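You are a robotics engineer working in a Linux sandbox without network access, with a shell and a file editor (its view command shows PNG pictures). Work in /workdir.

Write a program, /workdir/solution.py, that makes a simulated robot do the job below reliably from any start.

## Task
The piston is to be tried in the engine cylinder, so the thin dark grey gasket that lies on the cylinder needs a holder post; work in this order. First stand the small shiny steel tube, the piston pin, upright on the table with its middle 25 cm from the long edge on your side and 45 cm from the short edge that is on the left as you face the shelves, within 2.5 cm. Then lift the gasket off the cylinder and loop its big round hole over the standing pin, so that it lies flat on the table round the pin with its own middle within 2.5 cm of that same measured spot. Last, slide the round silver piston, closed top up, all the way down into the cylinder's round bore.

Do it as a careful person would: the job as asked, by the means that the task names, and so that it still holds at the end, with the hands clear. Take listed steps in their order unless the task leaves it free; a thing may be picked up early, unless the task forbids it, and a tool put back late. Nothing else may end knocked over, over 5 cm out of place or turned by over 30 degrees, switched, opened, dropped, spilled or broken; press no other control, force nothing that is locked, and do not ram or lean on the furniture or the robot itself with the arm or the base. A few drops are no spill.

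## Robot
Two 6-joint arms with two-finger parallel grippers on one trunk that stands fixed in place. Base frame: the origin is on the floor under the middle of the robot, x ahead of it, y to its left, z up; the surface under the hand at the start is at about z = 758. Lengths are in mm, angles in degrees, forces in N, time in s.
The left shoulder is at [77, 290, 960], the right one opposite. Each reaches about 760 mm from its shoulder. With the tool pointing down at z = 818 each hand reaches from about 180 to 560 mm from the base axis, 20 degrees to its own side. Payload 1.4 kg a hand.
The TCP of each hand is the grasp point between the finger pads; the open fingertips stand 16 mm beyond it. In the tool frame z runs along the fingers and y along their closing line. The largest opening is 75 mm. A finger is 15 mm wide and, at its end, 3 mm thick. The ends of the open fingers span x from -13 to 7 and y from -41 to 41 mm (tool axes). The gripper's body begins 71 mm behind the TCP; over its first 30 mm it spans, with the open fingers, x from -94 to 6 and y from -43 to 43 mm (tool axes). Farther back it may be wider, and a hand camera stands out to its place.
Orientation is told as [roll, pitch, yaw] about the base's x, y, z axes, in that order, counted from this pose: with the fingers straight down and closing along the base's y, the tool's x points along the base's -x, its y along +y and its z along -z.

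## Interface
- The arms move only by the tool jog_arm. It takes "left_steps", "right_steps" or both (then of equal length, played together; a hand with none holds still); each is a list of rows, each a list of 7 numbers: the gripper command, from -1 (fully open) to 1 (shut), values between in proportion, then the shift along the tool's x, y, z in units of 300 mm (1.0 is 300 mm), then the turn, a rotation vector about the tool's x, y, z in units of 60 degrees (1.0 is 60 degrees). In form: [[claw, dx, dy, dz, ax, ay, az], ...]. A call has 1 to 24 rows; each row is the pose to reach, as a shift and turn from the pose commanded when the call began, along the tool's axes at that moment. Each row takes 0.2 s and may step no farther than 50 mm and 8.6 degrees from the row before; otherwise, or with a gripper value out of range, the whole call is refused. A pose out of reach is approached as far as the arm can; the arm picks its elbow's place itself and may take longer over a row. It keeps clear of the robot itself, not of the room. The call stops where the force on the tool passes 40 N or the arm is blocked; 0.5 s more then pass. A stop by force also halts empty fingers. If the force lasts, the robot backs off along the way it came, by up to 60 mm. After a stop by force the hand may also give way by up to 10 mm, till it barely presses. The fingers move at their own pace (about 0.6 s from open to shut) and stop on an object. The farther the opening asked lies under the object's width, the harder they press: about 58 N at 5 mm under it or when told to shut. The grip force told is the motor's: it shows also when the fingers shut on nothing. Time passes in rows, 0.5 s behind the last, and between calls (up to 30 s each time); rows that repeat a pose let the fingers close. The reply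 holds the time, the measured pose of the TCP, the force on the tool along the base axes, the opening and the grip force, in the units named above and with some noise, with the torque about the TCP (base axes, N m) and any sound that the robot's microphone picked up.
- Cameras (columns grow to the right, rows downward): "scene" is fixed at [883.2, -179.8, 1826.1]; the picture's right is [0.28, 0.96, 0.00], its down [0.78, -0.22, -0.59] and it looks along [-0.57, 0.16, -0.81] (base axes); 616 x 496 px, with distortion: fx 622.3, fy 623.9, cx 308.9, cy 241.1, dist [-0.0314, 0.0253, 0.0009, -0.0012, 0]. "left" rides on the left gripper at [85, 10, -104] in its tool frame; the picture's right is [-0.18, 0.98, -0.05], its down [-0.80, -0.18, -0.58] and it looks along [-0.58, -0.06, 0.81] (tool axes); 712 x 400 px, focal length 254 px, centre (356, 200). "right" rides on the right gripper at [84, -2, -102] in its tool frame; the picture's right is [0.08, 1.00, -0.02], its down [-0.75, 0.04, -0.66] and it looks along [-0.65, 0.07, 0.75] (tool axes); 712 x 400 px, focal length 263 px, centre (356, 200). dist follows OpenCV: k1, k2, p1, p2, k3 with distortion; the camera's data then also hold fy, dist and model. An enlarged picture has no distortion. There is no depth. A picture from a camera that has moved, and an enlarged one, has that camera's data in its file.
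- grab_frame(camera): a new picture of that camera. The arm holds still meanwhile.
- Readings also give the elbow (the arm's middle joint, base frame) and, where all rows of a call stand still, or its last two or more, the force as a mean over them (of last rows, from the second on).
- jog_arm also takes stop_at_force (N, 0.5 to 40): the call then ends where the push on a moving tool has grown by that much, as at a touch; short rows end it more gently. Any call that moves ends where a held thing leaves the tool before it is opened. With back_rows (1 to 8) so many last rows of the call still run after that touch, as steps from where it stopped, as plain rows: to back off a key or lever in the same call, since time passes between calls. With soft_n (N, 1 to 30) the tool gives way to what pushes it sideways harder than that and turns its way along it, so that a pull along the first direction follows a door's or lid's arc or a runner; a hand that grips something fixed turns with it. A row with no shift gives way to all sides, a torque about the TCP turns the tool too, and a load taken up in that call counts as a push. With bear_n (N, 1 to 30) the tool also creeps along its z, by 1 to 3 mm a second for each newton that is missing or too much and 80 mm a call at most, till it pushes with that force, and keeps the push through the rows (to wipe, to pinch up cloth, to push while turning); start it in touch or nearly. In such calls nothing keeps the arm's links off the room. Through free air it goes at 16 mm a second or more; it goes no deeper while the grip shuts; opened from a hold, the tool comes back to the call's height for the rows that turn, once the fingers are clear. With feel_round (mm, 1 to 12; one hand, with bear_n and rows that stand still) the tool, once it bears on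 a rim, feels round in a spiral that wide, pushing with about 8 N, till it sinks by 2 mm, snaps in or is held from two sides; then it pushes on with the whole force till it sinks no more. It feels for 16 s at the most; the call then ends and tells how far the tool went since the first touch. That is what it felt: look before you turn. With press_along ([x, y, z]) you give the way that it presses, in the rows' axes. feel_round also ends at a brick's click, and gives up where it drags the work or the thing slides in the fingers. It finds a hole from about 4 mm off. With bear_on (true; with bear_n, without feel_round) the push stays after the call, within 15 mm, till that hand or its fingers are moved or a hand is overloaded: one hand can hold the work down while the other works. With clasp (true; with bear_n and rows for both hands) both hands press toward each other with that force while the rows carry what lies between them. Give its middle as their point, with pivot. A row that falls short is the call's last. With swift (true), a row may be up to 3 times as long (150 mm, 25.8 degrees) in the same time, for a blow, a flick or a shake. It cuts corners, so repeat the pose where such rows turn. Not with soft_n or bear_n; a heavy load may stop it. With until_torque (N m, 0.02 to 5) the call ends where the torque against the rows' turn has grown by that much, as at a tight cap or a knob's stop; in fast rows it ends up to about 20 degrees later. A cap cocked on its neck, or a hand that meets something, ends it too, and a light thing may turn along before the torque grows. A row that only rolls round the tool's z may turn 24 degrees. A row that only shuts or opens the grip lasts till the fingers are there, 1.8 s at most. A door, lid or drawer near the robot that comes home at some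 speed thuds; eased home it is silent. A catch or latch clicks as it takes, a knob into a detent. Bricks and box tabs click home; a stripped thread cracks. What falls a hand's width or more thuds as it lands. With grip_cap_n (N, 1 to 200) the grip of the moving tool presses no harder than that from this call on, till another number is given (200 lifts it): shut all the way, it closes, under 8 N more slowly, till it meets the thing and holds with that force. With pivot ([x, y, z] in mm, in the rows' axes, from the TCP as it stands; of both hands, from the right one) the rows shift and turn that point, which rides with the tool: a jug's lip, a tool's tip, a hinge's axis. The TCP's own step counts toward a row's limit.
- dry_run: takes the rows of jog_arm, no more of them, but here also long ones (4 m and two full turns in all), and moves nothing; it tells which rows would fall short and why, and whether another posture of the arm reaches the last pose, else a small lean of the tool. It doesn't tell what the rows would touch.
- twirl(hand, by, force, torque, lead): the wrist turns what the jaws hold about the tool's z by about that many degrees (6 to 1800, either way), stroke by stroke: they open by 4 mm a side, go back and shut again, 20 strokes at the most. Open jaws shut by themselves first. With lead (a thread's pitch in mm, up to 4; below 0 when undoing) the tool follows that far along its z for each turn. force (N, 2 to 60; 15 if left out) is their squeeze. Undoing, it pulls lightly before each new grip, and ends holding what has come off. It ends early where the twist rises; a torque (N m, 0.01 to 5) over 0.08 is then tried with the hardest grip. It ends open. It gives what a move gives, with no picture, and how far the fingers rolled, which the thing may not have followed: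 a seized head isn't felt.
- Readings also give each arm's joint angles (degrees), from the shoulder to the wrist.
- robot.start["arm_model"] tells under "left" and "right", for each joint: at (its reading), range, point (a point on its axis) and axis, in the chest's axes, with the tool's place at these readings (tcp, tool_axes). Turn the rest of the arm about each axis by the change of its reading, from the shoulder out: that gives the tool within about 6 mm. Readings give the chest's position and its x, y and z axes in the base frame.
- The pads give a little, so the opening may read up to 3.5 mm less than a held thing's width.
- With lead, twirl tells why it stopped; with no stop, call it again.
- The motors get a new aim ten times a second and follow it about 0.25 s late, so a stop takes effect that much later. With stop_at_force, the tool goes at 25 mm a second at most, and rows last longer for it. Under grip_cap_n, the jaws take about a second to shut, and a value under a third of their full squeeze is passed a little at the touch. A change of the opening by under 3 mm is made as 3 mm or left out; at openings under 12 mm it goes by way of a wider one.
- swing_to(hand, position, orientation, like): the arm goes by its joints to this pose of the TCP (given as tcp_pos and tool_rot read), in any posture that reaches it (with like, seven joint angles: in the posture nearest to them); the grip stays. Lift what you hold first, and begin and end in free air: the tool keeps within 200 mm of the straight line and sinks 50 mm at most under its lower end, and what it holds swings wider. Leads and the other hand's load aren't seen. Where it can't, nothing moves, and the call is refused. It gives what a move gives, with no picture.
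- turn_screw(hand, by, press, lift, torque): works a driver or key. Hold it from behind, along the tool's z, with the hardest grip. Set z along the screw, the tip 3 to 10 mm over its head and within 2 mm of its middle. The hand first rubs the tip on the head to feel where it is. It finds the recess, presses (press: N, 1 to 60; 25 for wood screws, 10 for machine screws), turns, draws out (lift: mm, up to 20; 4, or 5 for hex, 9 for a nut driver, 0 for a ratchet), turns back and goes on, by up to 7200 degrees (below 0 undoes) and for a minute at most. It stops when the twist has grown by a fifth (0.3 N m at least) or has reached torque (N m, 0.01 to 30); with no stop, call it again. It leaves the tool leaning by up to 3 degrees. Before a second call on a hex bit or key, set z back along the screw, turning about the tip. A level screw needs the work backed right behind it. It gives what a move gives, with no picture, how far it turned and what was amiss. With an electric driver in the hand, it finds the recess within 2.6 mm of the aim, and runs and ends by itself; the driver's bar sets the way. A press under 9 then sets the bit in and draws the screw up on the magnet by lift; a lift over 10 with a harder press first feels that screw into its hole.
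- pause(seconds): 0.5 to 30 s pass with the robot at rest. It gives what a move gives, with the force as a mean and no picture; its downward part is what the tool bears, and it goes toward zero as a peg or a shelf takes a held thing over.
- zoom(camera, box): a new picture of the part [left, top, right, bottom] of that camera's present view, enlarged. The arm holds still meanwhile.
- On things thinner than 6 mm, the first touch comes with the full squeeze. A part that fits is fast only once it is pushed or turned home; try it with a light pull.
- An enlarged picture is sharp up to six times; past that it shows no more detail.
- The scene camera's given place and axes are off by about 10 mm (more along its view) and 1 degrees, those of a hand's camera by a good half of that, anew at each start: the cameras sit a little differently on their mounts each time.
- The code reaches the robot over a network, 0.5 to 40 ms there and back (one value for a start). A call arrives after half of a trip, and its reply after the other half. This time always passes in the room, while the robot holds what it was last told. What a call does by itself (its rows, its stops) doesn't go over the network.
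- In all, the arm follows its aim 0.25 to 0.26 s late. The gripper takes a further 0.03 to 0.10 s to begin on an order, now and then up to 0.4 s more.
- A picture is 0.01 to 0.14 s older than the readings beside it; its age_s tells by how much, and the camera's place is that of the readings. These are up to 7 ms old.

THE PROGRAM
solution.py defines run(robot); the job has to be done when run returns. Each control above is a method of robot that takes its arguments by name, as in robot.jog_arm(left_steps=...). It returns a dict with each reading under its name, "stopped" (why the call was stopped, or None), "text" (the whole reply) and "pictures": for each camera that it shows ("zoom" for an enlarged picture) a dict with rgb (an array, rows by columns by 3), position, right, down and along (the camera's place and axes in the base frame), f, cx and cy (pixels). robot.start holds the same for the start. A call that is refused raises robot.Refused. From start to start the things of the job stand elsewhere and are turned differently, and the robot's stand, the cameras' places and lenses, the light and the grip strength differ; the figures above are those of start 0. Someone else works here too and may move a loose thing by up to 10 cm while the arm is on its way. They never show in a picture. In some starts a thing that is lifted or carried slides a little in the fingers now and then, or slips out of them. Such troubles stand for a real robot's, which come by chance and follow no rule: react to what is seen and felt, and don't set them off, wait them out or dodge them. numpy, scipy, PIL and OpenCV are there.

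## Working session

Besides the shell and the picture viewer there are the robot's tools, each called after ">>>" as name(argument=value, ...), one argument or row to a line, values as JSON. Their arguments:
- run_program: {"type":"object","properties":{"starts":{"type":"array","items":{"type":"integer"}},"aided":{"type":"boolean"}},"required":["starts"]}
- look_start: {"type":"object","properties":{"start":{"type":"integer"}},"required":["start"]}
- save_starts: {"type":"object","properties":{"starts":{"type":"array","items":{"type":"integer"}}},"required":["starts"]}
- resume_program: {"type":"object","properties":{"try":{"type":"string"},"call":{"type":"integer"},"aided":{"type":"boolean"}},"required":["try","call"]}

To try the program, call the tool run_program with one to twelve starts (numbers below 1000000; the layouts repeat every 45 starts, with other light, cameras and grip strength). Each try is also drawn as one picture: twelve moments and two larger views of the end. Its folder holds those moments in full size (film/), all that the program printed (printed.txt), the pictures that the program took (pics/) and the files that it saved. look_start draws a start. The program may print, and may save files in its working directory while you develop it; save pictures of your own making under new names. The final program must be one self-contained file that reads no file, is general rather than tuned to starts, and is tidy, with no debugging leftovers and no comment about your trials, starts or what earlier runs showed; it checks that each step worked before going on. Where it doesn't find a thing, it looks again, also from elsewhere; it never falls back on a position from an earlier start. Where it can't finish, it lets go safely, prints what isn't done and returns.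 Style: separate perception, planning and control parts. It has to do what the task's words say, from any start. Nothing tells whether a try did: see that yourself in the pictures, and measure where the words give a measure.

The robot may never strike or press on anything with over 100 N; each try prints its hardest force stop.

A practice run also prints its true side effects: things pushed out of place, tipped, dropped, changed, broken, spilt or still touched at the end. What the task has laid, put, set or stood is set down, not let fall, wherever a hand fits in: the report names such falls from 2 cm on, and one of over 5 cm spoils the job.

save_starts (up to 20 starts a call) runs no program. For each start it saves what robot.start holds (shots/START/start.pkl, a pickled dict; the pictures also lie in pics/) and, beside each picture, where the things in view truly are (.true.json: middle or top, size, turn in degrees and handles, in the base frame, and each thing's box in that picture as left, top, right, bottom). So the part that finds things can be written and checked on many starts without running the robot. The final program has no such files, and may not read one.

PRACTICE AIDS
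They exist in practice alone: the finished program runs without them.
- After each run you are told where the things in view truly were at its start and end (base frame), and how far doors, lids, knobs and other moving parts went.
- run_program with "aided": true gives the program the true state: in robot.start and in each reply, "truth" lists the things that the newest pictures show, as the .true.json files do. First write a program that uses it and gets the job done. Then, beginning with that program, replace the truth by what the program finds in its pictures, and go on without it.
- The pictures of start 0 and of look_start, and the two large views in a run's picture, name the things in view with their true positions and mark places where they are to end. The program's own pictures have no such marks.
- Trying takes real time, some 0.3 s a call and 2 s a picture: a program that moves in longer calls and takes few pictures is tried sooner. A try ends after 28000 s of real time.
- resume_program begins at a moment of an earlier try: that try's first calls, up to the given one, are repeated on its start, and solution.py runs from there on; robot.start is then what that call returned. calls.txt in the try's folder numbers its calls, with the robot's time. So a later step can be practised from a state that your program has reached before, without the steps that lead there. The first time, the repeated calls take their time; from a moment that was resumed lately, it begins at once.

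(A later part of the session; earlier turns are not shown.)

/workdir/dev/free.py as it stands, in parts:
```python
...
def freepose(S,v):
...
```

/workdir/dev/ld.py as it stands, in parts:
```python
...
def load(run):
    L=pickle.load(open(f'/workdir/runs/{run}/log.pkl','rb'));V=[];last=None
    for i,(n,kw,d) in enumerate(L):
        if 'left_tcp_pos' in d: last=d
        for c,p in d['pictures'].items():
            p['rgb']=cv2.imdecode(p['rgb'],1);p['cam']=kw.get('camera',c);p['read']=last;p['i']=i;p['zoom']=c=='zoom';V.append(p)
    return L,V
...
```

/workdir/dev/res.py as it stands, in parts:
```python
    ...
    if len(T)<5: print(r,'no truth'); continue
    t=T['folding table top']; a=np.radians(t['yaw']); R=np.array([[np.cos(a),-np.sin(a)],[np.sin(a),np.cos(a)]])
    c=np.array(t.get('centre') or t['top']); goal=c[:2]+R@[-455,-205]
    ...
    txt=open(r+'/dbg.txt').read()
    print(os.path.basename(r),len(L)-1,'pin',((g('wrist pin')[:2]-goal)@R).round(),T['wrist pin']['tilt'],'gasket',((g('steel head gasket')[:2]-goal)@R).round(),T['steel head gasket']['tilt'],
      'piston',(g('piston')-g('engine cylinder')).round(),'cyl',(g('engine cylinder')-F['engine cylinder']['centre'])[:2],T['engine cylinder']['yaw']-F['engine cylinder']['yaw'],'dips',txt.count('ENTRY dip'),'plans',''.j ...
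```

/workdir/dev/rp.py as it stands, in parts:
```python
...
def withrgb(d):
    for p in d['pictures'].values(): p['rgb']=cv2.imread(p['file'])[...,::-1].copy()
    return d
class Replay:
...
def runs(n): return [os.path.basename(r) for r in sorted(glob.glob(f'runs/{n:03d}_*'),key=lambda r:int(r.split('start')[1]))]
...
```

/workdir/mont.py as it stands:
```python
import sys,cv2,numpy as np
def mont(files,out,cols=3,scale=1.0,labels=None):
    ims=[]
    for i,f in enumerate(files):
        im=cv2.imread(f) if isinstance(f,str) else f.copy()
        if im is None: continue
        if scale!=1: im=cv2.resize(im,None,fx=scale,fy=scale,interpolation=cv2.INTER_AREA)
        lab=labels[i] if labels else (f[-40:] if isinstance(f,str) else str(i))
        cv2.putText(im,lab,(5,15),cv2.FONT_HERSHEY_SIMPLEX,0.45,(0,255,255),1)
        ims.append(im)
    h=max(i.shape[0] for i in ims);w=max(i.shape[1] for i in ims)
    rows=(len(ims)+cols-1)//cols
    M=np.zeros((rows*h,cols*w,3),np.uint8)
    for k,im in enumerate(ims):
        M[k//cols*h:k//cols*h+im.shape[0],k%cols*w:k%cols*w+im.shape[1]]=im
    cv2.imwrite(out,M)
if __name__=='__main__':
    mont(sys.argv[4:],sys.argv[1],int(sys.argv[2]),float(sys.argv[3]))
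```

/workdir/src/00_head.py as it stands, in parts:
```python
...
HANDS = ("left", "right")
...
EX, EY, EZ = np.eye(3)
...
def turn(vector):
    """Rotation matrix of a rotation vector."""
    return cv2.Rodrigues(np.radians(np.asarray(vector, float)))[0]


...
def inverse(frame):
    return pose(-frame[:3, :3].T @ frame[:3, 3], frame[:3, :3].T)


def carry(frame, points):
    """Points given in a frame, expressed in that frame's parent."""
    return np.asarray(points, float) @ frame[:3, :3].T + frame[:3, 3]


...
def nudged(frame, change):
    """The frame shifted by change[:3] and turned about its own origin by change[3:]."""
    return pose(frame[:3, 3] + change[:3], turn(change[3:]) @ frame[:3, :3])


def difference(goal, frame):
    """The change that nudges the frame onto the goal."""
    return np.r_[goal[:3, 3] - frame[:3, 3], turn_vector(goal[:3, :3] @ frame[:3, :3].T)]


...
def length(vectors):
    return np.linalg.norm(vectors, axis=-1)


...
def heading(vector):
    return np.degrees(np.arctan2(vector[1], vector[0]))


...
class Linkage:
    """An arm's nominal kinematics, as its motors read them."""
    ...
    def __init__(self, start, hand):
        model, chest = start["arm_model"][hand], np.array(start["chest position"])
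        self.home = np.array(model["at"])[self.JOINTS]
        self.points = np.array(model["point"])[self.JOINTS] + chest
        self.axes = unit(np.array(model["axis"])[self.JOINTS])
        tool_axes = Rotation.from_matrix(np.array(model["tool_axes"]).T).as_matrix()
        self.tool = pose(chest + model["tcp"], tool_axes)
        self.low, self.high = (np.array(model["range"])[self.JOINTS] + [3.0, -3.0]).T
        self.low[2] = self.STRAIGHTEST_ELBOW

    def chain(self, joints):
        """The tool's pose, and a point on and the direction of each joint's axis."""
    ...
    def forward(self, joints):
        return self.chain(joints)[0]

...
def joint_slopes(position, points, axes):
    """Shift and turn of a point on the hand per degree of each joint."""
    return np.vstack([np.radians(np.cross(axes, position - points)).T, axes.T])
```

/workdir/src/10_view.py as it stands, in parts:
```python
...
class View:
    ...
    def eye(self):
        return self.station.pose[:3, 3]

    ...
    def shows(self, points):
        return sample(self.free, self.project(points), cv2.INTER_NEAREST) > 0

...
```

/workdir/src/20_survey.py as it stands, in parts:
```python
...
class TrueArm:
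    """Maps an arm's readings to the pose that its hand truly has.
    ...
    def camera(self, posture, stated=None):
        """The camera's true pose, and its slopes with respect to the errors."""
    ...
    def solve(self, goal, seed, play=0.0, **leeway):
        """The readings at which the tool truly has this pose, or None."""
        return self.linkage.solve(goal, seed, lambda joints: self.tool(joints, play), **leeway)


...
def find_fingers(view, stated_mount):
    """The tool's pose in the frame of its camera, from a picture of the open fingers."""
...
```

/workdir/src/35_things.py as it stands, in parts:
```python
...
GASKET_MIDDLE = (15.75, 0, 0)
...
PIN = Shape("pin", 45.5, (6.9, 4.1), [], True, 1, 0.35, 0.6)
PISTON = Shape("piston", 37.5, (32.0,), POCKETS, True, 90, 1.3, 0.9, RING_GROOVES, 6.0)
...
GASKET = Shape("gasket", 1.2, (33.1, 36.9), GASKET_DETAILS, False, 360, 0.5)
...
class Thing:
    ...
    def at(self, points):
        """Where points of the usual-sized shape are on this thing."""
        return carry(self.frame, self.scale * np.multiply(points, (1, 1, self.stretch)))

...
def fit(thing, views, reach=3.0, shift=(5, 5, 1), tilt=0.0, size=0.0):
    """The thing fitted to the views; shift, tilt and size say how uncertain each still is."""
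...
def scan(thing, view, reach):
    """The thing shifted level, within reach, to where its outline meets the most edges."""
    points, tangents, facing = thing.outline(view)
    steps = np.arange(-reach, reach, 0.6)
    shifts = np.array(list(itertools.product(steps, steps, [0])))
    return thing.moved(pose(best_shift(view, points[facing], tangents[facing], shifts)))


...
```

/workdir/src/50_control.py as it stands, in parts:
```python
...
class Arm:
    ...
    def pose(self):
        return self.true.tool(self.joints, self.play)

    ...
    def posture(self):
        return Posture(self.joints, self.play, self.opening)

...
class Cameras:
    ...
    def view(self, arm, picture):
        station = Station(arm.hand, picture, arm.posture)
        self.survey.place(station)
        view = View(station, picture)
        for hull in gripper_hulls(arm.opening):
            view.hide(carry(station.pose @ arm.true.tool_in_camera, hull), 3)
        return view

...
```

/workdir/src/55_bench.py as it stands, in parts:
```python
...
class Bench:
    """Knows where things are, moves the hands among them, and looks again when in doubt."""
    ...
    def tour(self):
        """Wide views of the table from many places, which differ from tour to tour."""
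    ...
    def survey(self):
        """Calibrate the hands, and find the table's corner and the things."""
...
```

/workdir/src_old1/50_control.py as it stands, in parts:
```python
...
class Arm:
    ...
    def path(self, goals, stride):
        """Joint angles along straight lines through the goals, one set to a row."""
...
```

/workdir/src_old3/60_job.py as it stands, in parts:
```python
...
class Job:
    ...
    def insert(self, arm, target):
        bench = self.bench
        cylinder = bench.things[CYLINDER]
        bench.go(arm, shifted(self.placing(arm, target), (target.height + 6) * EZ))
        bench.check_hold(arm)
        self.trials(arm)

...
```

```bash
cd /workdir && cat > /tmp/a.py <<'E'
import sys; sys.path.insert(0,'/workdir/dev')
from free import *
r=Replay('037_start50'); b=Bench(r); b.survey(); S=b.cameras.survey
L=pickle.load(open('runs/038_start50/log.pkl','rb')); fs=sorted(glob.glob('runs/038_start50/pics/*_left.png'))[-10:]
D=pickle.load(open('runs/038_start50/views.pkl','rb'))
for d,f in zip(D,fs):
    p=L[d['call']][2]['pictures']['left']; p['rgb']=cv2.imread(f)[...,::-1].copy(); a=b.arms[0]; a.joints,a.play,a.opening=d['posture']
    v=b.cameras.view(a,p); e,n=freepose(S,v); print(a.joints.round(1),e.round(1),n, L[d['call']-1][2].get('left_joint angles'))
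E
python3 /tmp/a.py; cp runs/038_start50/pics/*zoom.png v/a.png
```

```text
[ 17.4  67.8  22.3  60.5  66.  -33.2] [12.5  7.2 -6.8  0.1  0.8  1.2] [70 67] None
[ 17.4  63.   24.9  59.1  65.9 -33.2] [11.8  6.6 -6.6  0.2  0.7  1.2] [62 60] [17.3, 63.5, 0.0, 24.0, 59.6, 65.9, -33.2]
[ 17.3  64.1  22.2  60.7  69.5 -33.4] [13.   7.1 -7.2  0.   0.8  1. ] [74 70] [17.3, 63.9, 0.0, 22.5, 60.5, 69.6, -33.4]
[ 17.4  64.5  21.   60.9  74.2 -33.3] [13.6  7.4 -7.6  0.1  0.8  1.1] [83 79] [17.3, 64.8, 0.0, 20.5, 61.2, 74.1, -33.4]
[ 17.3  63.7  22.9  60.3  81.7 -33.3] [12.8  7.5 -6.9 -0.1  0.8  1.1] [104 101] [17.2, 63.6, 0.0, 23.1, 60.2, 81.6, -33.3]
[ 17.3  62.2  25.4  58.7  66.3 -33.2] [11.9  7.5 -6.4  0.2  0.6  1.3] [60 56] [17.3, 62.3, 0.0, 25.1, 58.8, 66.3, -33.2]
[ 17.2  59.5  30.7  60.7  66.1 -33.1] [ 9.5  7.2 -5.2  0.1  0.6  1.2] [79 75] [17.2, 59.4, 0.0, 31.0, 60.6, 66.0, -33.1]
[ 17.2  56.   38.9  60.4  65.9 -33.2] [ 6.1  5.2 -3.8  0.   0.4  0.8] [115 110] [17.2, 56.0, 0.0, 38.9, 60.3, 65.8, -33.3]
[ 17.3  55.9  36.9  60.8  65.9 -13.1] [ 7.3  4.3 -3.   0.1  0.4  0.8] [104  95] [17.2, 55.9, 0.0, 36.8, 60.9, 65.8, -13.1]
[ 17.6  68.6  20.5  61.3  66.  -33.1] [12.5  4.7 -7.3  0.1  0.8  0.9] [72 68] [17.5, 68.6, 0.0, 20.5, 61.3, 66.0, -33.1]
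```

View /workdir/v/a.png

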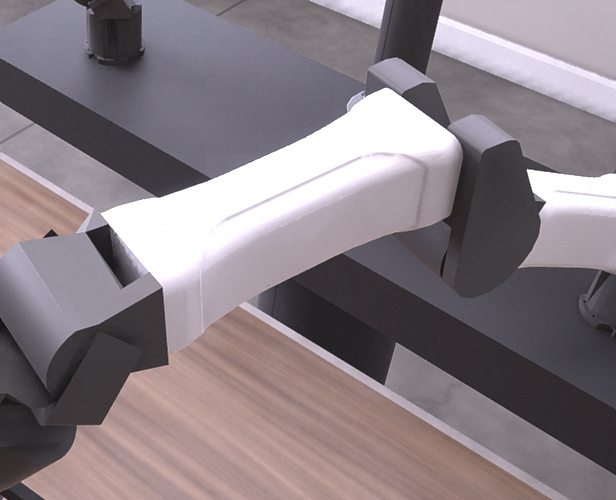

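```bash
cd /workdir && cat > /tmp/a.py <<'E'
import sys; sys.path.insert(0,'/workdir/dev')
from free import *
r=Replay('037_start50'); b=Bench(r); b.survey(); S=b.cameras.survey
L=pickle.load(open('runs/038_start50/log.pkl','rb')); fs=sorted(glob.glob('runs/038_start50/pics/*_left.png'))[-10:]
D=pickle.load(open('runs/038_start50/views.pkl','rb'))
def rep(v):
    o=[]
    for sh in (PIN,PISTON,GASKET):
        t=b.things[sh]
        if v.shows(t.top): f=fit(scan(t,v,28),[v],3,(3,3,.1)); o+=[(f.top-t.top)[:2].round(1),round(f.support,1)]
        else: o+=['-']
    print(v.station.camera[0],v.station.posture.joints.round(),v.eye.round(),v.station.own_error[:3].round(1),*o)
for v in S.views: rep(v)
for d,f in zip(D,fs):
    p=L[d['call']][2]['pictures']['left']; p['rgb']=cv2.imread(f)[...,::-1].copy(); a=b.arms[0]; a.joints,a.play,a.opening=d['posture']
    rep(b.cameras.view(a,p))
for run in ('037_start50','037_start4'):
  m=Replay(run).start['arm_model']['left']; print(np.array(m['at']),np.array(m['point']).T,np.array(m['axis']).T,sep='\n')
E
python3 /tmp/a.py
```

```text
l [10. 11. 92. 77. 90. 10.] [ 254.  251. 1080.] [ 0.1  0.4 -0. ] - [-0. -1.] 0.7 [-0.6 -0.5] 0.8
l [-17.  24.  69.  82.  91.  18.] [ 328.  351. 1096.] [-0.1 -0.2  0. ] [ 0.4 -0.7] 0.8 - -
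l [-26.  22.  79.  83.  92.  59.] [ 367.  337. 1083.] [ 0.1  0.1 -0.1] - - -
l [  4.   7. 104.  58.  88.  60.] [ 316.  175. 1048.] [-0.1 -0.2  0.3] [ 0.4 -0.1] 0.7 - [0.1 0.2] 0.8
l [ 7. 40. 63. 56. 99. 16.] [437. 234. 988.] [-0.2 -0.4  0.1] [-0.2  0. ] 0.8 - [ 0.6 -0.7] 0.8
l [20. 44. 59. 40. 88. -3.] [483. 160. 967.] [0.6 0.3 0.2] [ 0.2 -0. ] 0.8 - [ 0.4 -0.5] 0.8
l [24. 38. 67. 66. 79. 15.] [ 355.  130. 1008.] [ 0.4  0.6 -0.2] [ 1.  -0.2] 0.7 [ 0.1 -0.8] 0.8 -
l [ 43.  33.  71.  76.  88. -36.] [ 348.  131. 1033.] [-0.2  0.1  0. ] [ 0.1 -0. ] 0.8 [0.1 0. ] 0.7 [-0.1 -0. ] 0.8
l [33. 32. 80. 82. 91.  4.] [ 274.  158. 1034.] [-0.5 -0.7 -0.3] - - -
r [21. 14. 88. 77. 90. 21.] [ 250. -186. 1084.] [ 0.4 -0.4 -0. ] - [0.  0.2] 0.7 [-1.2  0.4] 0.7
r [33. 29. 83. 75. 85. 45.] [ 260.  -67. 1036.] [-0.3  0.1  0.2] - [ 0.2 -0.1] 0.7 -
r [34. 42. 57. 74. 77. 12.] [ 322.  -82. 1033.] [ 0.3 -0.4 -0.1] [-0.   0.2] 0.8 [0.  0.1] 0.8 -
r [ 38.  32.  66.  83.  90. -49.] [ 373. -182. 1072.] [ 0.3 -1.  -0.3] [ 0.1 -0. ] 0.8 [-0.1 -0. ] 0.9 [0.1 0. ] 0.9
r [ 35.  32.  71.  59.  90. -36.] [ 395. -164. 1020.] [-0.4  1.3  0.3] [0.6 0.5] 0.7 - [-0.2  0.1] 0.8
r [24. 47. 51. 48. 89. -3.] [ 463. -136.  980.] [0.2 0.1 0.1] [-0.8 -0.7] 0.9 - [-0.1 -0.2] 0.9
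r [ 20.  42.  58.  69. 104.  13.] [ 390. -173. 1005.] [-0.5  0.4 -0.2] [0.6 0.5] 0.7 [ 0.  -0.1] 1.0 -
l [ 17.  68.  22.  61.  66. -33.] [559. 183. 926.] [0. 0. 0.] [ -8.6 -21.6] 0.6 [-23.8 -17.6] 0.6 [-12.3 -32.9] 0.5
l [ 17.  63.  25.  59.  66. -33.] [559. 183. 956.] [0. 0. 0.] [ -9.9 -18.7] 0.7 [-21.9 -15.1] 0.5 [-11.3 -28.3] 0.5
l [ 17.  64.  22.  61.  70. -33.] [560. 189. 961.] [0. 0. 0.] [-10.  -18.9] 0.8 [-21.6 -14.7] 0.5 [-12.1 -27.7] 0.5
l [ 17.  64.  21.  61.  74. -33.] [562. 196. 966.] [0. 0. 0.] [-10.6 -19.7] 0.8 [-23.4 -16. ] 0.5 [-13.  -29.4] 0.4
l [ 17.  64.  23.  60.  82. -33.] [558. 208. 971.] [0. 0. 0.] [-10.9 -18.2] 0.7 [-20.9 -13.5] 0.6 [-12.5 -26.3] 0.5
l [ 17.  62.  25.  59.  66. -33.] [560. 184. 962.] [0. 0. 0.] [-10.3 -19.1] 0.8 [-22.5 -15.9] 0.5 [-12.2 -27.8] 0.5
l [ 17.  59.  31.  61.  66. -33.] [542. 190. 960.] [0. 0. 0.] [ -7.7 -17.2] 0.7 [-17.8 -13.5] 0.6 [ -8.3 -24.8] 0.5
l [ 17.  56.  39.  60.  66. -33.] [524. 196. 954.] [0. 0. 0.] [ -3.3 -12.9] 0.7 [-11.5 -10.3] 0.6 [ -3.6 -19.3] 0.6
l [ 17.  56.  37.  61.  66. -13.] [492. 169. 967.] [0. 0. 0.] [ -4.  -10.8] 0.8 [-12.4 -11. ] 0.6 [ -4.4 -15.6] 0.6
l [ 18.  69.  20.  61.  66. -33.] [560. 183. 928.] [0. 0. 0.] [ -7.9 -19.3] 0.6 [-22.9 -17.4] 0.6 [-10.7 -32.5] 0.5
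[32.3  17.6   0.   87.13 75.87 89.58 32.02]
[[ 60.   76.9  76.9 144.4 357.6 390.3 356.5]
 [300.  289.3 289.3 246.6 111.9  91.2 112.3]
 [-40.9   0.    0.  251.6 247.4 173.  138.1]]
[[ 0.    0.53  0.    0.53  0.53  0.85  0.01]
 [ 0.    0.85  0.    0.85  0.85 -0.53  0.  ]
 [-1.    0.    0.    0.    0.   -0.01  1.  ]]
[-30.39   5.66   0.   104.06  69.99  90.56 -30.07]
[[ 60.   77.3  77.3  99.7 316.1 350.5 316.4]
 [300.  310.1 310.1 323.3 450.2 470.4 450.8]
 [-40.9   0.    0.  262.7 236.6 162.8 127.3]]
[[ 0.   -0.51  0.   -0.51 -0.51  0.86  0.  ]
 [ 0.    0.86  0.    0.86  0.86  0.51 -0.01]
 [-1.    0.    0.    0.    0.    0.01  1.  ]]
```

```bash
cd /workdir && cat > /tmp/a.py <<'E'
import sys; sys.path.insert(0,'/workdir/dev')
from free import *
r=Replay('037_start50'); b=Bench(r); b.survey(); S=b.cameras.survey
out=[]
def do(d,p):
    a=b.arms[HANDS.index(d['camera'])]; a.joints,a.play,a.opening=d['posture']
    v=b.cameras.view(a,p); e,n=freepose(S,v); out.append((d['camera'],a.joints,a.play,v.station.stated,nudged(v.station.pose,e),e,n))
L=pickle.load(open('runs/038_start50/log.pkl','rb')); fs=sorted(glob.glob('runs/038_start50/pics/*_left.png'))[-10:]
for d,f in zip(pickle.load(open('runs/038_start50/views.pkl','rb')),fs):
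    p=L[d['call']][2]['pictures']['left']; p['rgb']=cv2.imread(f)[...,::-1].copy(); do(d,p)
for d in pickle.load(open('runs/037_start50/views.pkl','rb')):
    P=r.L[d['call']][2]['pictures']
    if 'zoom' not in P and d['camera']=='left': do(d,withrgb(r.L[d['call']][2])['pictures']['left'])
pickle.dump(out,open('/tmp/fp.pkl','wb'))
for o in sorted(out,key=lambda o:o[1][2]):
    if o[1][2]<60 or length(o[5][:3])>2.5: print(o[1].round(),o[5].round(1),o[6])
E
python3 /tmp/a.py
```

```text
[ 32.  71.  16.  64. 117.  37.] [15.5  3.2 -5.3 -0.2  0.9  0.8] [75 73]
[ 18.  70.  19.  62.  66. -34.] [13.2  5.5 -7.3  0.1  0.8  0.9] [75 72]
[ 32.  69.  20.  62. 117.  36.] [16.6  4.1 -4.9 -0.3  0.7  1. ] [83 78]
[ 18.  69.  20.  61.  66. -33.] [12.5  4.7 -7.3  0.1  0.8  0.9] [72 68]
[ 17.  68.  20.  62.  66. -33.] [13.5  7.6 -7.4  0.1  0.8  1.2] [80 74]
[ 17.  64.  21.  61.  74. -33.] [13.6  7.4 -7.6  0.1  0.8  1.1] [83 79]
[ 18.  68.  21.  61.  66. -33.] [12.5  6.1 -6.9  0.   0.8  1. ] [77 71]
[ 32.  68.  22.  61. 117.  36.] [14.7  4.3 -5.7 -0.   0.8  0.9] [75 73]
[ 18.  68.  22.  61.  66. -33.] [12.5  6.5 -6.9  0.2  0.8  1.1] [79 74]
[ 17.  68.  22.  60.  66. -33.] [12.3  6.8 -6.8  0.1  0.7  1.1] [77 71]
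[ 17.  64.  22.  61.  70. -33.] [13.   7.1 -7.2  0.   0.8  1. ] [74 70]
[ 17.  68.  22.  61.  66. -33.] [12.5  7.2 -6.8  0.1  0.8  1.2] [70 67]
[ 17.  68.  22.  61.  66. -33.] [12.5  7.1 -6.8  0.1  0.8  1.2] [77 70]
[ 18.  68.  22.  61.  66. -33.] [12.3  6.  -6.9  0.2  0.8  1.1] [79 74]
[ 18.  68.  23.  61.  66. -33.] [11.9  6.7 -6.3  0.2  0.7  1.2] [81 74]
[ 17.  64.  23.  60.  82. -33.] [12.8  7.5 -6.9 -0.1  0.8  1.1] [104 101]
[ 18.  67.  24.  60.  66. -33.] [11.7  6.4 -6.8  0.1  0.7  1.1] [83 78]
[ 18.  67.  25.  59.  66. -33.] [11.6  5.7 -7.   0.2  0.7  0.9] [72 70]
[ 17.  63.  25.  59.  66. -33.] [11.8  6.6 -6.6  0.2  0.7  1.2] [62 60]
[ 17.  62.  25.  59.  66. -33.] [11.9  7.5 -6.4  0.2  0.6  1.3] [60 56]
[ 17.  59.  31.  61.  66. -33.] [ 9.5  7.2 -5.2  0.1  0.6  1.2] [79 75]
[ 17.  56.  37.  61.  66. -13.] [ 7.3  4.3 -3.   0.1  0.4  0.8] [104  95]
[ 17.  56.  39.  60.  66. -33.] [ 6.1  5.2 -3.8  0.   0.4  0.8] [115 110]
[19. 53. 43. 47. 89. -3.] [ 4.4  3.1 -2.   0.2  0.2  0.7] [76 72]
[ 29.  58.  44.  43. 105.  18.] [ 4.1  0.7 -2.6 -0.   0.1  0.4] [58 57]
[ 21.  58.  45.  42.  78. -15.] [ 3.7  2.1 -1.8  0.1  0.2  0.5] [46 43]
[ 29.  58.  45.  43. 105.  18.] [ 3.8  0.8 -0.6 -0.1  0.3  0.4] [66 65]
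[ 21.  57.  46.  41.  79. -15.] [ 2.5  0.4 -1.   0.1  0.1  0.4] [40 39]
[ 7. 48. 49. 63. 99. 18.] [ 1.2  0.5 -0.9 -0.2  0.1  0.2] [231 224]
[ 29.  54.  50.  41. 105.  18.] [ 1.4  2.6 -0.9 -0.2  0.   0.1] [68 67]
[ 29.  54.  50.  41. 105.  18.] [ 0.3  0.4  0.7 -0.2  0.1 -0. ] [71 68]
[ 29.  54.  50.  41. 105.  18.] [ 0.5  0.1 -0.2 -0.1  0.   0.1] [68 66]
[ 29.  53.  50.  41. 105.  18.] [ 0.8  1.  -0.3 -0.2 -0.   0. ] [71 70]
[ 29.  54.  51.  41. 105.  18.] [ 1.4  2.8  0.2 -0.2  0.1  0.1] [71 69]
[ 29.  53.  51.  41. 105.  18.] [ 1.   1.2  0.7 -0.2  0.1  0.3] [73 71]
[ 29.  53.  51.  40. 105.  18.] [ 0.1  0.2  0.3 -0.1  0.   0.1] [74 73]
[22. 48. 52. 43. 90. -1.] [-0.2 -0.4  0.5  0.2  0.   0.3] [89 85]
[23. 46. 53. 72. 80. 15.] [ 0.1 -0.1 -0.1  0.2  0.1  0. ] [262 248]
[16. 46. 55. 42. 87. -5.] [-0.1  0.6  0.2  0.1 -0.   0.2] [101  90]
[ 3. 43. 57. 59. 98. 14.] [-0.2  1.7 -0.2 -0.1 -0.   0.2] [271 263]
[  9.  43.  58.  59. 100.  19.] [-0.2  0.2  0.4 -0.2  0.  -0. ] [266 260]
[ 42.  40.  59.  81.  88. -36.] [ 0.3  1.4 -0.3 -0.   0.1  0.2] [283 260]
[20. 44. 59. 40. 88. -3.] [ 0.6  0.3  0.2  0.  -0.   0.2] [106 103]
[26. 42. 59. 68. 80. 18.] [-0.3 -0.5 -0.2  0.2 -0.   0. ] [281 268]
```

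```bash
cd /workdir && cat > /tmp/b.py <<'E'
import sys; sys.path.insert(0,'/workdir/dev')
k=int(sys.argv.pop())
from free import *
for name in (runs(37)+runs(36)+runs(34))[k::2]:
  try:
    r=Replay(name); b=Bench(r)
    for a in b.arms: b.cameras.find_fingers(a)
    b.tour(); S=b.cameras.survey
    D=[d for d in pickle.load(open(f'runs/{name}/views.pkl','rb')) if 'zoom' not in r.L[d['call']][2]['pictures'] and d['call']>r.i]
    s=name
    for a in b.arms:
        s+=f" | tour min {min(v.station.posture.joints[2] for v in S.views if v.station.camera==a.hand):.0f}"
        for d in sorted([d for d in D if d['camera']==a.hand],key=lambda d:d['posture'][0][2])[:1]:
            a.joints,a.play,a.opening=d['posture']; e,n=freepose(S,b.cameras.view(a,withrgb(r.L[d['call']][2])['pictures'][a.hand]))
            s+=f" {a.hand[0]} {a.joints[1]:.0f} {a.joints[2]:.0f} {e[:3].round(1)} {n[1]}"
    print(s,flush=True)
  except Exception as e: print(name,repr(e)[:40])
E
(python3 /tmp/b.py 0 > /tmp/o1 &  python3 /tmp/b.py 1 > /tmp/o2; wait); cat /tmp/o1 /tmp/o2
```

```text
037_start4 | tour min 62 l 65 39 [0.1 0.6 0.1] 79 | tour min 56 r 55 29 [-1.5 -2.2 -0.9] 147
037_start21 | tour min 59 l 32 81 [-0.2 -0.4 -0.4] 220 | tour min 52 r 35 66 [ 0.1 -0.4  0. ] 173
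037_start23 | tour min 57 l 55 47 [0.8 2.8 0.7] 60 | tour min 49 r 61 22 [ 0.7 -2.4 -0.4] 100
037_start25 | tour min 59 l 55 41 [-0.3  1.6 -0.5] 119 | tour min 52 r 60 25 [-0.1 -0.2 -0.1] 208
037_start27 | tour min 58 l 45 60 [ 0.   0.4 -0.3] 184 | tour min 51 r 55 31 [ 0.7 -1.1  0.5] 217
037_start47 | tour min 55 l 56 36 [-1.2 -2.2 -0.1] 122 | tour min 48 r 53 30 [-1.7 -0.9  0. ] 202
036_start0 | tour min 59 l 61 29 [ 2.3 -1.  -1.2] 281 | tour min 52 r 26 81 [-0.3  0.5 -0.3] 248
036_start4 FileNotFoundError(2, 'No such file or di
036_start12 | tour min 57 l 47 52 [-0.7 -0.2  0.6] 199 | tour min 47 r 61 29 [-9.7  3.8 -0.5] 151
036_start14 | tour min 57 l 57 36 [ 0.1  0.9 -0.1] 123 | tour min 49 r 48 43 [0.1 0.2 0.3] 129
036_start16 | tour min 57 l 48 55 [ 0.1 -0.7  1.1] 115 | tour min 50 r 45 54 [-0.7  1.2 -0.2] 216
036_start19 | tour min 60 l 53 46 [ 1.  -0.9  0.6] 116 | tour min 52 r 62 21 [-8.3  2.4 -1.5] 123
034_start1 | tour min 58 l 63 20 [ 1.1 -0.7  0.5] 189 | tour min 50 r 57 32 [ 3.   3.9 -2.8] 128
034_start3 | tour min 58 l 64 22 [  3.2 -10.   -4.9] 218 | tour min 50 r 49 45 [-0.7 -0.6  0.1] 166
034_start5 | tour min 60 l 51 48 [ 1.   1.6 -0.7] 164 | tour min 51 r 61 19 [ 3.5 -2.8 -2.4] 65
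034_start7 | tour min 55 l 65 19 [-2.  -0.3 -0.6] 115 | tour min 51 r 50 39 [ 0.6 -1.3  0.9] 197
034_start9 | tour min 57 l 57 36 [-0.3 -0.3 -0.3] 187 | tour min 51 r 42 50 [ 0.5 -1.5  0.2] 243
034_start17 | tour min 56 l 58 37 [-0.  -0.3  0.5] 128 | tour min 50 r 54 33 [ 6.9  1.4 -3.1] 150
037_start20 | tour min 59 l 47 53 [-1.  -1.2  0.3] 211 | tour min 50 r 60 22 [-14.6   9.8  -1.2] 209
037_start22 | tour min 59 l 64 31 [ 0.6 -1.  -0.6] 95 | tour min 50 r 57 26 [-9.5 -0.5 -2.8] 167
037_start24 | tour min 60 l 52 47 [0.5 1.1 0.6] 171 | tour min 55 r 59 31 [ 1.4 -1.7 -1.2] 93
037_start26 | tour min 57 l 64 23 [-9.6 -5.2 -1.9] 74 | tour min 48 r 54 36 [-0.1 -0.3 -0.3] 96
037_start28 | tour min 61 l 46 58 [0.1 0.9 0.3] 161 | tour min 56 r 39 59 [-0.7  0.8  0.3] 218
037_start50 | tour min 59 l 71 16 [15.5  3.2 -5.3] 73 | tour min 51 r 57 33 [-0.5  1.   0. ] 117
036_start1 | tour min 59 l 44 60 [-0.1  0.  -0.6] 130 | tour min 50 r 35 63 [0.4 0.7 0.6] 168
036_start11 | tour min 61 l 47 48 [ 0.4 -0.5  0.6] 134 | tour min 53
036_start13 | tour min 60 l 48 57 [0.8 0.2 0.1] 124 | tour min 52 r 58 28 [ 0.2 -1.5 -0. ] 163
036_start15 | tour min 60 l 50 49 [-1.  -0.9  0.2] 219 | tour min 49 r 46 55 [-1.5  1.4 -0.4] 195
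036_start18 | tour min 59 l 47 59 [ 2.2 -0.9  1.1] 201 | tour min 54 r 47 52 [0.1 1.1 0.7] 176
036_start29 | tour min 60 l 51 49 [-0.   0.7  0. ] 213 | tour min 54 r 60 27 [-4.2  3.5 -0.2] 138
034_start2 | tour min 56 l 56 36 [-2.2 -3.5 -0.6] 135 | tour min 49 r 54 28 [-1.2 -1.1 -0.2] 237
034_start4 | tour min 61 l 65 40 [-0.4 -1.1  0.1] 73 | tour min 56 r 53 38 [-0.2 -1.2 -1. ] 132
034_start6 | tour min 57 l 66 21 [-2.2  2.2 -2.2] 154 | tour min 49 r 50 37 [-0.2  0.1 -0.2] 222
034_start8 | tour min 59 l 62 28 [-4.3 -1.5 -1.6] 165 | tour min 49 r 53 42 [ 0.2 -2.8 -0.3] 63
034_start10 | tour min 58 l 57 38 [ 0.1 -0.8  0.6] 178 | tour min 52 r 59 26 [-0.1 -0.5 -0. ] 75
034_start29 | tour min 61 l 57 51 [-1.  -0.3  0. ] 67 | tour min 55
```

```bash
cd /workdir && cat > dev/gauge.py <<'E'
import sys; sys.path.insert(0,'/workdir/dev')
names=sys.argv[1:]; sys.argv=sys.argv[:1]
from free import *
for name in names:
    r=Replay(name); b=Bench(r)
    try: b.survey()
    except Setback: continue
    S=b.cameras.survey; T={}
    for n,k,d in r.L[:35]:
        for t in d.get('truth',[]): T.setdefault(t['name'],t)
    if 'wrist pin' not in T: continue
    A=np.array([b.things[PIN].top,b.things[PISTON].top,b.things[GASKET].at(GASKET_MIDDLE)])[:,:2]; B=np.array([T[k]['centre'][:2] for k in ('wrist pin','piston','steel head gasket')])
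    a,c=A-A.mean(0),B-B.mean(0); ang=np.degrees(np.arctan2((a[:,0]*c[:,1]-a[:,1]*c[:,0]).sum(),(a*c).sum()))
    t=T['folding table top']; R=turn(ang*EZ); G=pose(np.r_[B.mean(0)-R[:2,:2]@A.mean(0),(t.get('centre') or t['top'])[2]-760],R)
    out=[]
    for d in pickle.load(open(f'runs/{name}/views.pkl','rb'))[:150]:
        if 'zoom' in r.L[d['call']][2]['pictures']: continue
        a=b.arms[HANDS.index(d['camera'])]; a.joints,a.play,a.opening=d['posture']
        v=b.cameras.view(a,withrgb(r.L[d['call']][2])['pictures'][a.hand])
        e,n=freepose(S,v); true=G@nudged(v.station.pose,e)@a.true.tool_in_camera
        if n[1]>30 and n[1]>.7*n[0]: out.append((a.hand,a.joints,a.play,v.station.stated@inverse(a.true.stated_mount),true,e))
    st=dict(r.start); st.pop('pictures')
    pickle.dump((st,G,out),open(f'/workdir/dev/cal_{name}.pkl','wb')); print(name,ang,G[:3,3],length(carry(G,np.c_[A,A[:,0]])[:,:2]-B),len(out),flush=True)
E
(python3 dev/gauge.py 037_start50 037_start26 036_start19 034_start3 037_start25 > /tmp/o1 &  python3 dev/gauge.py 037_start20 036_start12 037_start22 034_start17 037_start23 034_start1 034_start5 > /tmp/o2; wait); cat /tmp/o1 /tmp/o2
cat > /tmp/a.py <<'E'
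import sys; sys.path.insert(0,'/workdir/dev')
from rp import *
for name,hand in (('037_start50','left'),('037_start20','right')):
    st,G,out=pickle.load(open(f'dev/cal_{name}.pkl','rb')); K=Linkage(st,hand); last=[]
    for h,q,play,read,true,e in sorted(out,key=lambda o:o[1][2]):
        if h!=hand or any(np.abs(q-l).max()<8 for l in last): continue
        last.append(q); d=difference(true,read); t,p,a=K.chain(q); R=turn(heading(p[3]-p[0])*EZ)
        print(q.round().astype(int),d[:3].round(1),(d[:3]@R).round(1),np.linalg.solve(joint_slopes(t[:3,3],p,a),d).round(1))
E
python3 /tmp/a.py
```

```text
037_start50 0.9452946366220527 [-7.82 -0.14  1.  ] [0.22 0.19 0.4 ] 121
037_start26 -0.14722237034291655 [12.48  0.16  7.  ] [0.18 0.4  0.22] 46
036_start19 2.6145763581535078 [ 8.09 -3.58 -5.  ] [1.76 1.93 0.97] 36
034_start3 0.24827586728529494 [-8.11  0.72  4.  ] [0.19 0.2  0.04] 38
037_start25 -0.34737725586419044 [ 1.97 -0.26 -3.  ] [0.59 0.32 0.47] 36
037_start20 0.8894316818747305 [13.53 -1.02  2.  ] [0.57 0.84 0.62] 38
036_start12 2.1616074770170224 [ 5.93 -2.51  9.  ] [1.   0.95 0.2 ] 36
037_start22 2.141851657115472 [ 5.62 -3.6   5.  ] [1.34 1.11 1.18] 52
034_start17 -0.5839317624943824 [-8.55 -2.2   6.  ] [0.33 0.52 0.24] 36
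037_start23 -0.1517766292653258 [5.51 0.75 3.  ] [0.32 0.1  0.23] 36
034_start1 -0.7589126424492613 [-4.44 -0.41  7.  ] [0.71 0.5  0.61] 115
034_start5 1.1860257521725563 [-8.61 -2.6   1.  ] [0.25 0.19 0.35] 82
[ 32  71  16  64 117  37] [10.3  1.8 -2.9] [ 7.7  7.1 -2.9] [ -1.2 -11.4  24.4 -15.4  -2.1  -1.1]
[ 18  70  19  62  66 -34] [11.3  5.5 -0.3] [ 9.1  8.6 -0.3] [-1.2 -4.6 10.3 -8.  -1.6 -1.2]
[19 53 43 47 89 -3] [-0.1  0.7  5.9] [-0.3  0.6  5.9] [-0.4 -4.8  8.7 -6.7 -1.4 -1.1]
[ 29  58  44  43 105  18] [-0.1 -0.8  3.6] [ 0.3 -0.8  3.6] [-0.2 -4.6  8.9 -7.2 -1.3 -1. ]
[ 21  58  45  42  78 -15] [-0.5 -0.5  6. ] [-0.3 -0.7  6. ] [-0.2 -4.7  8.8 -6.9 -1.4 -1.1]
[ 7 48 49 63 99 18] [-0.3  1.   4.2] [-0.5  0.9  4.2] [-0.7 -5.2  8.7 -6.9 -2.  -1.3]
[22 48 52 43 90 -1] [-4.1 -1.7  8.5] [-3.2 -3.1  8.5] [ 0.1 -5.1  8.5 -6.4 -1.1 -0.9]
[23 46 53 72 80 15] [-1.4 -3.   2.5] [-0.1 -3.3  2.5] [ 0.  -4.6  7.6 -6.3 -1.3 -0.8]
[ 3 43 57 59 98 14] [-1.4  0.4  5.3] [-1.4  0.3  5.3] [-0.6 -4.9  7.8 -6.3 -2.1 -1.4]
[ 42  40  59  81  88 -36] [-5.3 -9.6 -1.9] [  2.4 -10.7  -1.9] [ 0.9 -3.5  5.8 -5.5 -1.3  0.2]
[20 39 64 68 79 12] [-1.2 -2.7  2.6] [-0.2 -2.9  2.6] [-0.  -4.   6.2 -5.6 -1.3 -0.9]
[21 39 67 36 90 -1] [-4.  -2.   8.7] [-3.  -3.3  8.7] [ 0.  -4.   6.  -5.  -1.3 -1. ]
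[-17  24  69  82  91  18] [0.  4.3 2.8] [1.3 4.1 2.8] [-1.5 -3.5  4.2 -4.4 -2.3 -2.5]
[ 43  33  71  76  88 -36] [-5.3 -9.7 -1.5] [  2.8 -10.7  -1.5] [ 1.  -2.8  4.2 -4.6 -1.3  0.3]
[  8  35  71  53 100  18] [-1.5  0.2  5.6] [-1.5 -0.   5.6] [-0.6 -4.1  5.8 -5.2 -2.1 -1.4]
[35 37 72 85 91  7] [-3.8 -9.2 -5.1] [ 2.2 -9.7 -5.1] [ 0.9 -3.2  4.9 -5.5 -1.6 -0. ]
[-28  26  73  85  93  58] [-0.5  7.9  1.6] [3.3 7.2 1.6] [-2.  -3.1  3.9 -4.8 -2.1 -3. ]
[25 33 73 63 80 17] [-1.6 -3.9  3.1] [ 0.2 -4.2  3.1] [ 0.2 -3.5  5.  -4.9 -1.2 -0.7]
[-18  18  79  82  94  19] [0.3 3.9 1.2] [1.4 3.6 1.2] [-1.6 -3.4  3.6 -4.2 -2.3 -2.6]
[ 43  27  80  73  88 -35] [-5.5 -9.7 -1.3] [  2.5 -10.9  -1.3] [ 1.1 -2.7  3.8 -4.3 -1.3  0.4]
[-22  20  82  83  92  64] [0.1 5.4 2.4] [2.2 4.9 2.4] [-1.8 -3.1  3.4 -4.3 -2.  -2.8]
[-30  18  83  82  92  56] [-0.9  7.8  1.9] [3.2 7.2 1.9] [-2.2 -2.8  3.  -4.1 -2.2 -3.2]
[35 29 85 80 91  7] [-3.9 -9.6 -4.7] [  2.4 -10.1  -4.7] [ 1.  -2.8  3.8 -4.8 -1.7  0.1]
[10 17 86 82 92 11] [-0.  -4.1 -0.4] [ 0.6 -4.  -0.4] [-0.1 -3.4  3.6 -4.  -1.9 -1.1]
[ 5 13 96 59 89 61] [-1.7  0.1  6.2] [-1.7 -0.1  6.2] [-0.7 -3.6  3.8 -3.8 -1.8 -1.6]
[12  6 99 79 92 13] [-0.4 -4.2 -0.4] [ 0.5 -4.2 -0.4] [-0.1 -3.4  3.  -3.5 -1.8 -1. ]
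[  1   4 107  58  87  58] [-1.4  0.6  6.3] [-1.4  0.5  6.3] [-1.  -3.6  3.  -3.2 -2.  -1.8]
[30 60 22 81 98 33] [-16.2   0.3  -7.4] [-13.9   8.4  -7.4] [ 0.1  3.2 -5.2  6.3 -2.5  0.6]
[ 33  59  26  81  87 -34] [-13.4  -5.5  -7.1] [-14.2   2.6  -7.1] [-0.5  4.7 -7.9  8.1 -2.3  0.5]
[25 47 50 43 92 -3] [ -0.5  -8.8 -12.6] [ -4.1  -7.8 -12.6] [-1.6  4.4 -7.1  7.2 -3.   0.2]
[ 36  41  54  65 104  35] [  1.3 -13.1  -7.8] [ -6.6 -11.4  -7.8] [-2.2  3.3 -4.8  5.5 -2.7 -0.3]
[ 31  41  54  64  80 -37] [ -0.5 -12.7  -6.5] [ -7.  -10.5  -6.5] [-2.   3.9 -6.   6.8 -2.5 -0.2]
[ 20  43  56  65 105  13] [-1.6 -6.5 -6.1] [-3.7 -5.5 -6.1] [-1.6  4.3 -6.7  6.5 -2.7  0.1]
[35 41 57 69 79 14] [  1.7 -13.8  -2.2] [ -6.6 -12.3  -2.2] [-2.3  3.5 -5.3  6.4 -2.2 -0.3]
[ 34  39  63  58 104  35] [  1.3 -12.7  -7.6] [ -6.  -11.3  -7.6] [-2.3  3.2 -4.5  5.3 -2.8 -0.3]
[ 29  38  63  58  80 -37] [ -0.2 -12.5  -6.3] [ -6.3 -10.8  -6.3] [-2.1  3.7 -5.5  6.5 -2.4 -0.1]
[ 38  31  67  78  91 -49] [ -0.  -13.6  -3.5] [ -8.5 -10.6  -3.5] [-2.4  2.8 -3.6  5.1 -2.2 -0.4]
[ 35  33  70  55  92 -36] [ -0.4 -11.2  -7.8] [-6.8 -8.9 -7.8] [-2.   3.  -4.2  5.6 -2.7 -0.3]
[33 29 83 70 87 46] [  3.5 -10.4   1.8] [ -2.8 -10.6   1.8] [-2.5  2.9 -3.8  5.  -1.9 -0.5]
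[21 14 89 76 90 21] [ 0.7 -6.8  2.6] [-1.8 -6.6  2.6] [-2.4  3.  -3.6  4.4 -2.2 -0.4]
[37 23 94 58 92 28] [  0.7 -10.2  -0.4] [-5.6 -8.6 -0.4] [-2.3  2.6 -3.1  4.6 -2.1 -0.7]
[ 48  23  95  58  92 -30] [  2.4 -15.5  -2. ] [ -9.8 -12.2  -2. ] [-2.9  2.  -2.3  4.4 -2.1 -0.9]
```

```bash
cd /workdir && cat > dev/calfit.py <<'E'
import sys; sys.path.insert(0,'/workdir/dev')
from rp import *
from scipy.optimize import least_squares
def data():
    for f in sorted(glob.glob('dev/cal_*.pkl')):
        st,G,out=pickle.load(open(f,'rb'))
        for hand in HANDS:
            K=Linkage(st,hand); D=[]
            for h,q,play,read,true,e in sorted(out,key=lambda o:o[1][2]):
                if h==hand and not any(np.abs(q-d[0]).max()<(3 if q[2]<45 else 9) for d in D):
                    t,p,a=K.chain(q); ce=np.vstack([p[1:],carry(t,(-44,0,-90))]); tq=np.array([np.cross(TrueArm.LINK_WEIGHTS[i:]@(ce[i:]-p[i]),-EZ)@a[i] for i in range(6)])/1000
                    D.append((q,play,read,true,tq,t,p))
            yield f[8:-4]+hand[0],K,D
def model(K,d,x,cap,al,mode=0):
    q,play,read,true,tq,t,p=d; base,zero,sag,mount=x.reshape(4,6)
    j=q+play+zero+sag*tq; F=nudged(pose(p[0]),base)@pose(-p[0]); tw=difference(F@t,t); s=1
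    if cap:
        c=np.zeros(6)
        for _ in range(2):
            tt,pp,aa=K.chain(j+al*c); c=np.linalg.solve(joint_slopes(tt[:3,3],pp,aa),tw); s=min(1,cap/max(np.abs(c).max(),1e-9)); c=c*s
    if mode==1: return K.forward(j+c)@inverse(t)@read@nudged(np.eye(4),mount),s
    return nudged(pose(p[0]),s*base)@pose(-p[0])@K.forward(j)@inverse(t)@read@nudged(np.eye(4),mount),s
U=TrueArm.USUAL; SP=np.r_[12,12,12,1.5,1.5,2,2,1.5,1.5,3,2.5,3,.001,.04,.06,.2,.3,.001,1.5,1.5,1.5,.3,.3,.3]
def fitarm(K,D,*h):
    def res(x): return np.concatenate([difference(d[3],model(K,d,x,*h)[0])*[1,1,1,6,6,6] for d in D]+[(x-U)/SP])
    x0=U if not h[0] else fitarm(K,D,0,0)[0]
    r=least_squares(res,x0,max_nfev=8); return r.x,r.fun[:-24].reshape(-1,6)
if __name__=='__main__':
  for i,(n,K,D) in enumerate(data()):
    if n not in sys.argv[1:]: continue
    print(n,len(D),end=' ')
    for h in ((0,0),(8.6,0),(8.6,.5),(8.6,1),(7,.5),(10,.5)):
        x,r=fitarm(K,D,*h); print(h,f'{np.sqrt((r**2).mean()):.2f}/{length(r[:,:3]).max():.1f}',end=' ',flush=True)
        if h==(8.6,.5): X=x
    print('\n   ',X[:6],X[6:12],X[13:17])
E
(python3 dev/calfit.py 037_start50l 037_start20r 036_start12r 036_start19r > /tmp/o1 & python3 dev/calfit.py 034_start3l 037_start22r 037_start26l 034_start17r 034_start1r 034_start5r > /tmp/o2; wait); cat /tmp/o1 /tmp/o2
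```

```text
036_start12r 15 (0, 0) 1.86/10.4 (8.6, 0) 0.84/2.4 (8.6, 0.5) 0.78/2.4 (8.6, 1) 0.84/2.5 (7, 0.5) 0.78/2.4 (10, 0.5) 0.79/2.4 
    [15.37 -4.22 -6.32 -0.13 -1.06 -1.1 ] [ 1.41  0.43 -0.74  4.08  0.59  2.42] [0.05 0.06 0.34 0.6 ]
036_start19r 14 (0, 0) 1.83/6.6 (8.6, 0) 0.80/3.3 (8.6, 0.5) 0.78/3.2 (8.6, 1) 0.81/3.1 (7, 0.5) 0.77/2.8 (10, 0.5) 0.87/3.0 
    [21.58  1.5  -1.68 -0.06 -0.97 -0.19] [-0.36  0.16  0.02  4.97 -0.74 -3.54] [0.06 0.06 0.4  0.31]
037_start20r 13 (0, 0) 2.64/14.5 (8.6, 0) 0.71/2.2 (8.6, 0.5) 0.74/2.6 (8.6, 1) 0.84/3.0 (7, 0.5) 0.69/1.8 (10, 0.5) 0.74/2.6 
    [15.29 -5.09 -2.32 -0.08 -0.6  -1.19] [ 0.48  0.5  -0.46  3.78 -2.33  1.1 ] [0.04 0.06 0.31 0.37]
037_start50l 27 (0, 0) 2.11/9.8 (8.6, 0) 0.65/2.6 (8.6, 0.5) 0.65/2.2 (8.6, 1) 0.72/2.3 (7, 0.5) 0.66/2.2 (10, 0.5) 0.96/4.9 
    [-14.79   2.47  -0.71   0.11  -0.97  -1.09] [-1.5   0.62 -0.65 -3.37 -1.85 -1.15] [0.03 0.05 0.42 0.8 ]
034_start1r 19 (0, 0) 0.81/4.4 (8.6, 0) 0.65/2.0 (8.6, 0.5) 0.63/1.7 (8.6, 1) 0.81/4.4 (7, 0.5) 0.65/2.1 (10, 0.5) 0.81/4.4 
    [-9.49 -1.85 -2.3   0.25 -1.13 -1.38] [ 1.15 -0.11  0.13 -2.77 -0.69  2.25] [0.06 0.05 0.28 0.53]
034_start17r 13 (0, 0) 0.97/4.3 (8.6, 0) 0.56/1.5 (8.6, 0.5) 0.54/1.3 (8.6, 1) 0.97/4.3 (7, 0.5) 0.58/1.6 (10, 0.5) 0.97/4.3 
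    [-12.55  -5.45  -0.66   0.07  -1.03   0.17] [-0.99  0.51 -0.37 -3.2  -3.25  0.82] [0.04 0.07 0.35 0.55]
034_start3l 17 (0, 0) 1.95/9.6 (8.6, 0) 0.57/1.5 (8.6, 0.5) 0.50/1.2 (8.6, 1) 0.54/1.3 (7, 0.5) 0.58/1.6 (10, 0.5) 0.53/1.3 
    [-10.63   2.89   0.25   0.19  -1.06   1.86] [ 1.43  0.45 -0.26 -2.81 -1.75  0.88] [0.04 0.07 0.4  0.35]
034_start5r 16 (0, 0) 0.93/3.6 (8.6, 0) 0.90/2.8 (8.6, 0.5) 0.87/2.9 (8.6, 1) 0.85/2.9 (7, 0.5) 0.88/2.8 (10, 0.5) 0.85/2.9 
    [-2.98 -3.19 -3.32 -0.16 -0.97  0.7 ] [-0.83  0.05 -0.08 -1.12 -1.29  0.86] [0.04 0.06 0.24 0.43]
037_start22r 15 (0, 0) 1.23/4.9 (8.6, 0) 1.23/5.1 (8.6, 0.5) 0.78/2.3 (8.6, 1) 0.79/2.2 (7, 0.5) 0.75/2.1 (10, 0.5) 0.96/3.9 
    [14.63 -2.52 -4.87  0.21 -0.99  0.24] [ 0.52  1.41 -1.88  4.83  1.1  -2.54] [0.04 0.04 0.48 0.4 ]
037_start26l 14 (0, 0) 1.50/7.1 (8.6, 0) 0.61/1.9 (8.6, 0.5) 0.62/1.7 (8.6, 1) 0.70/1.7 (7, 0.5) 0.63/1.7 (10, 0.5) 0.62/1.7 
    [12.74  0.9  -1.34  0.06 -0.63  0.53] [ 0.44  0.13 -0.18  2.9   0.01 -1.56] [0.03 0.07 0.35 0.25]
```

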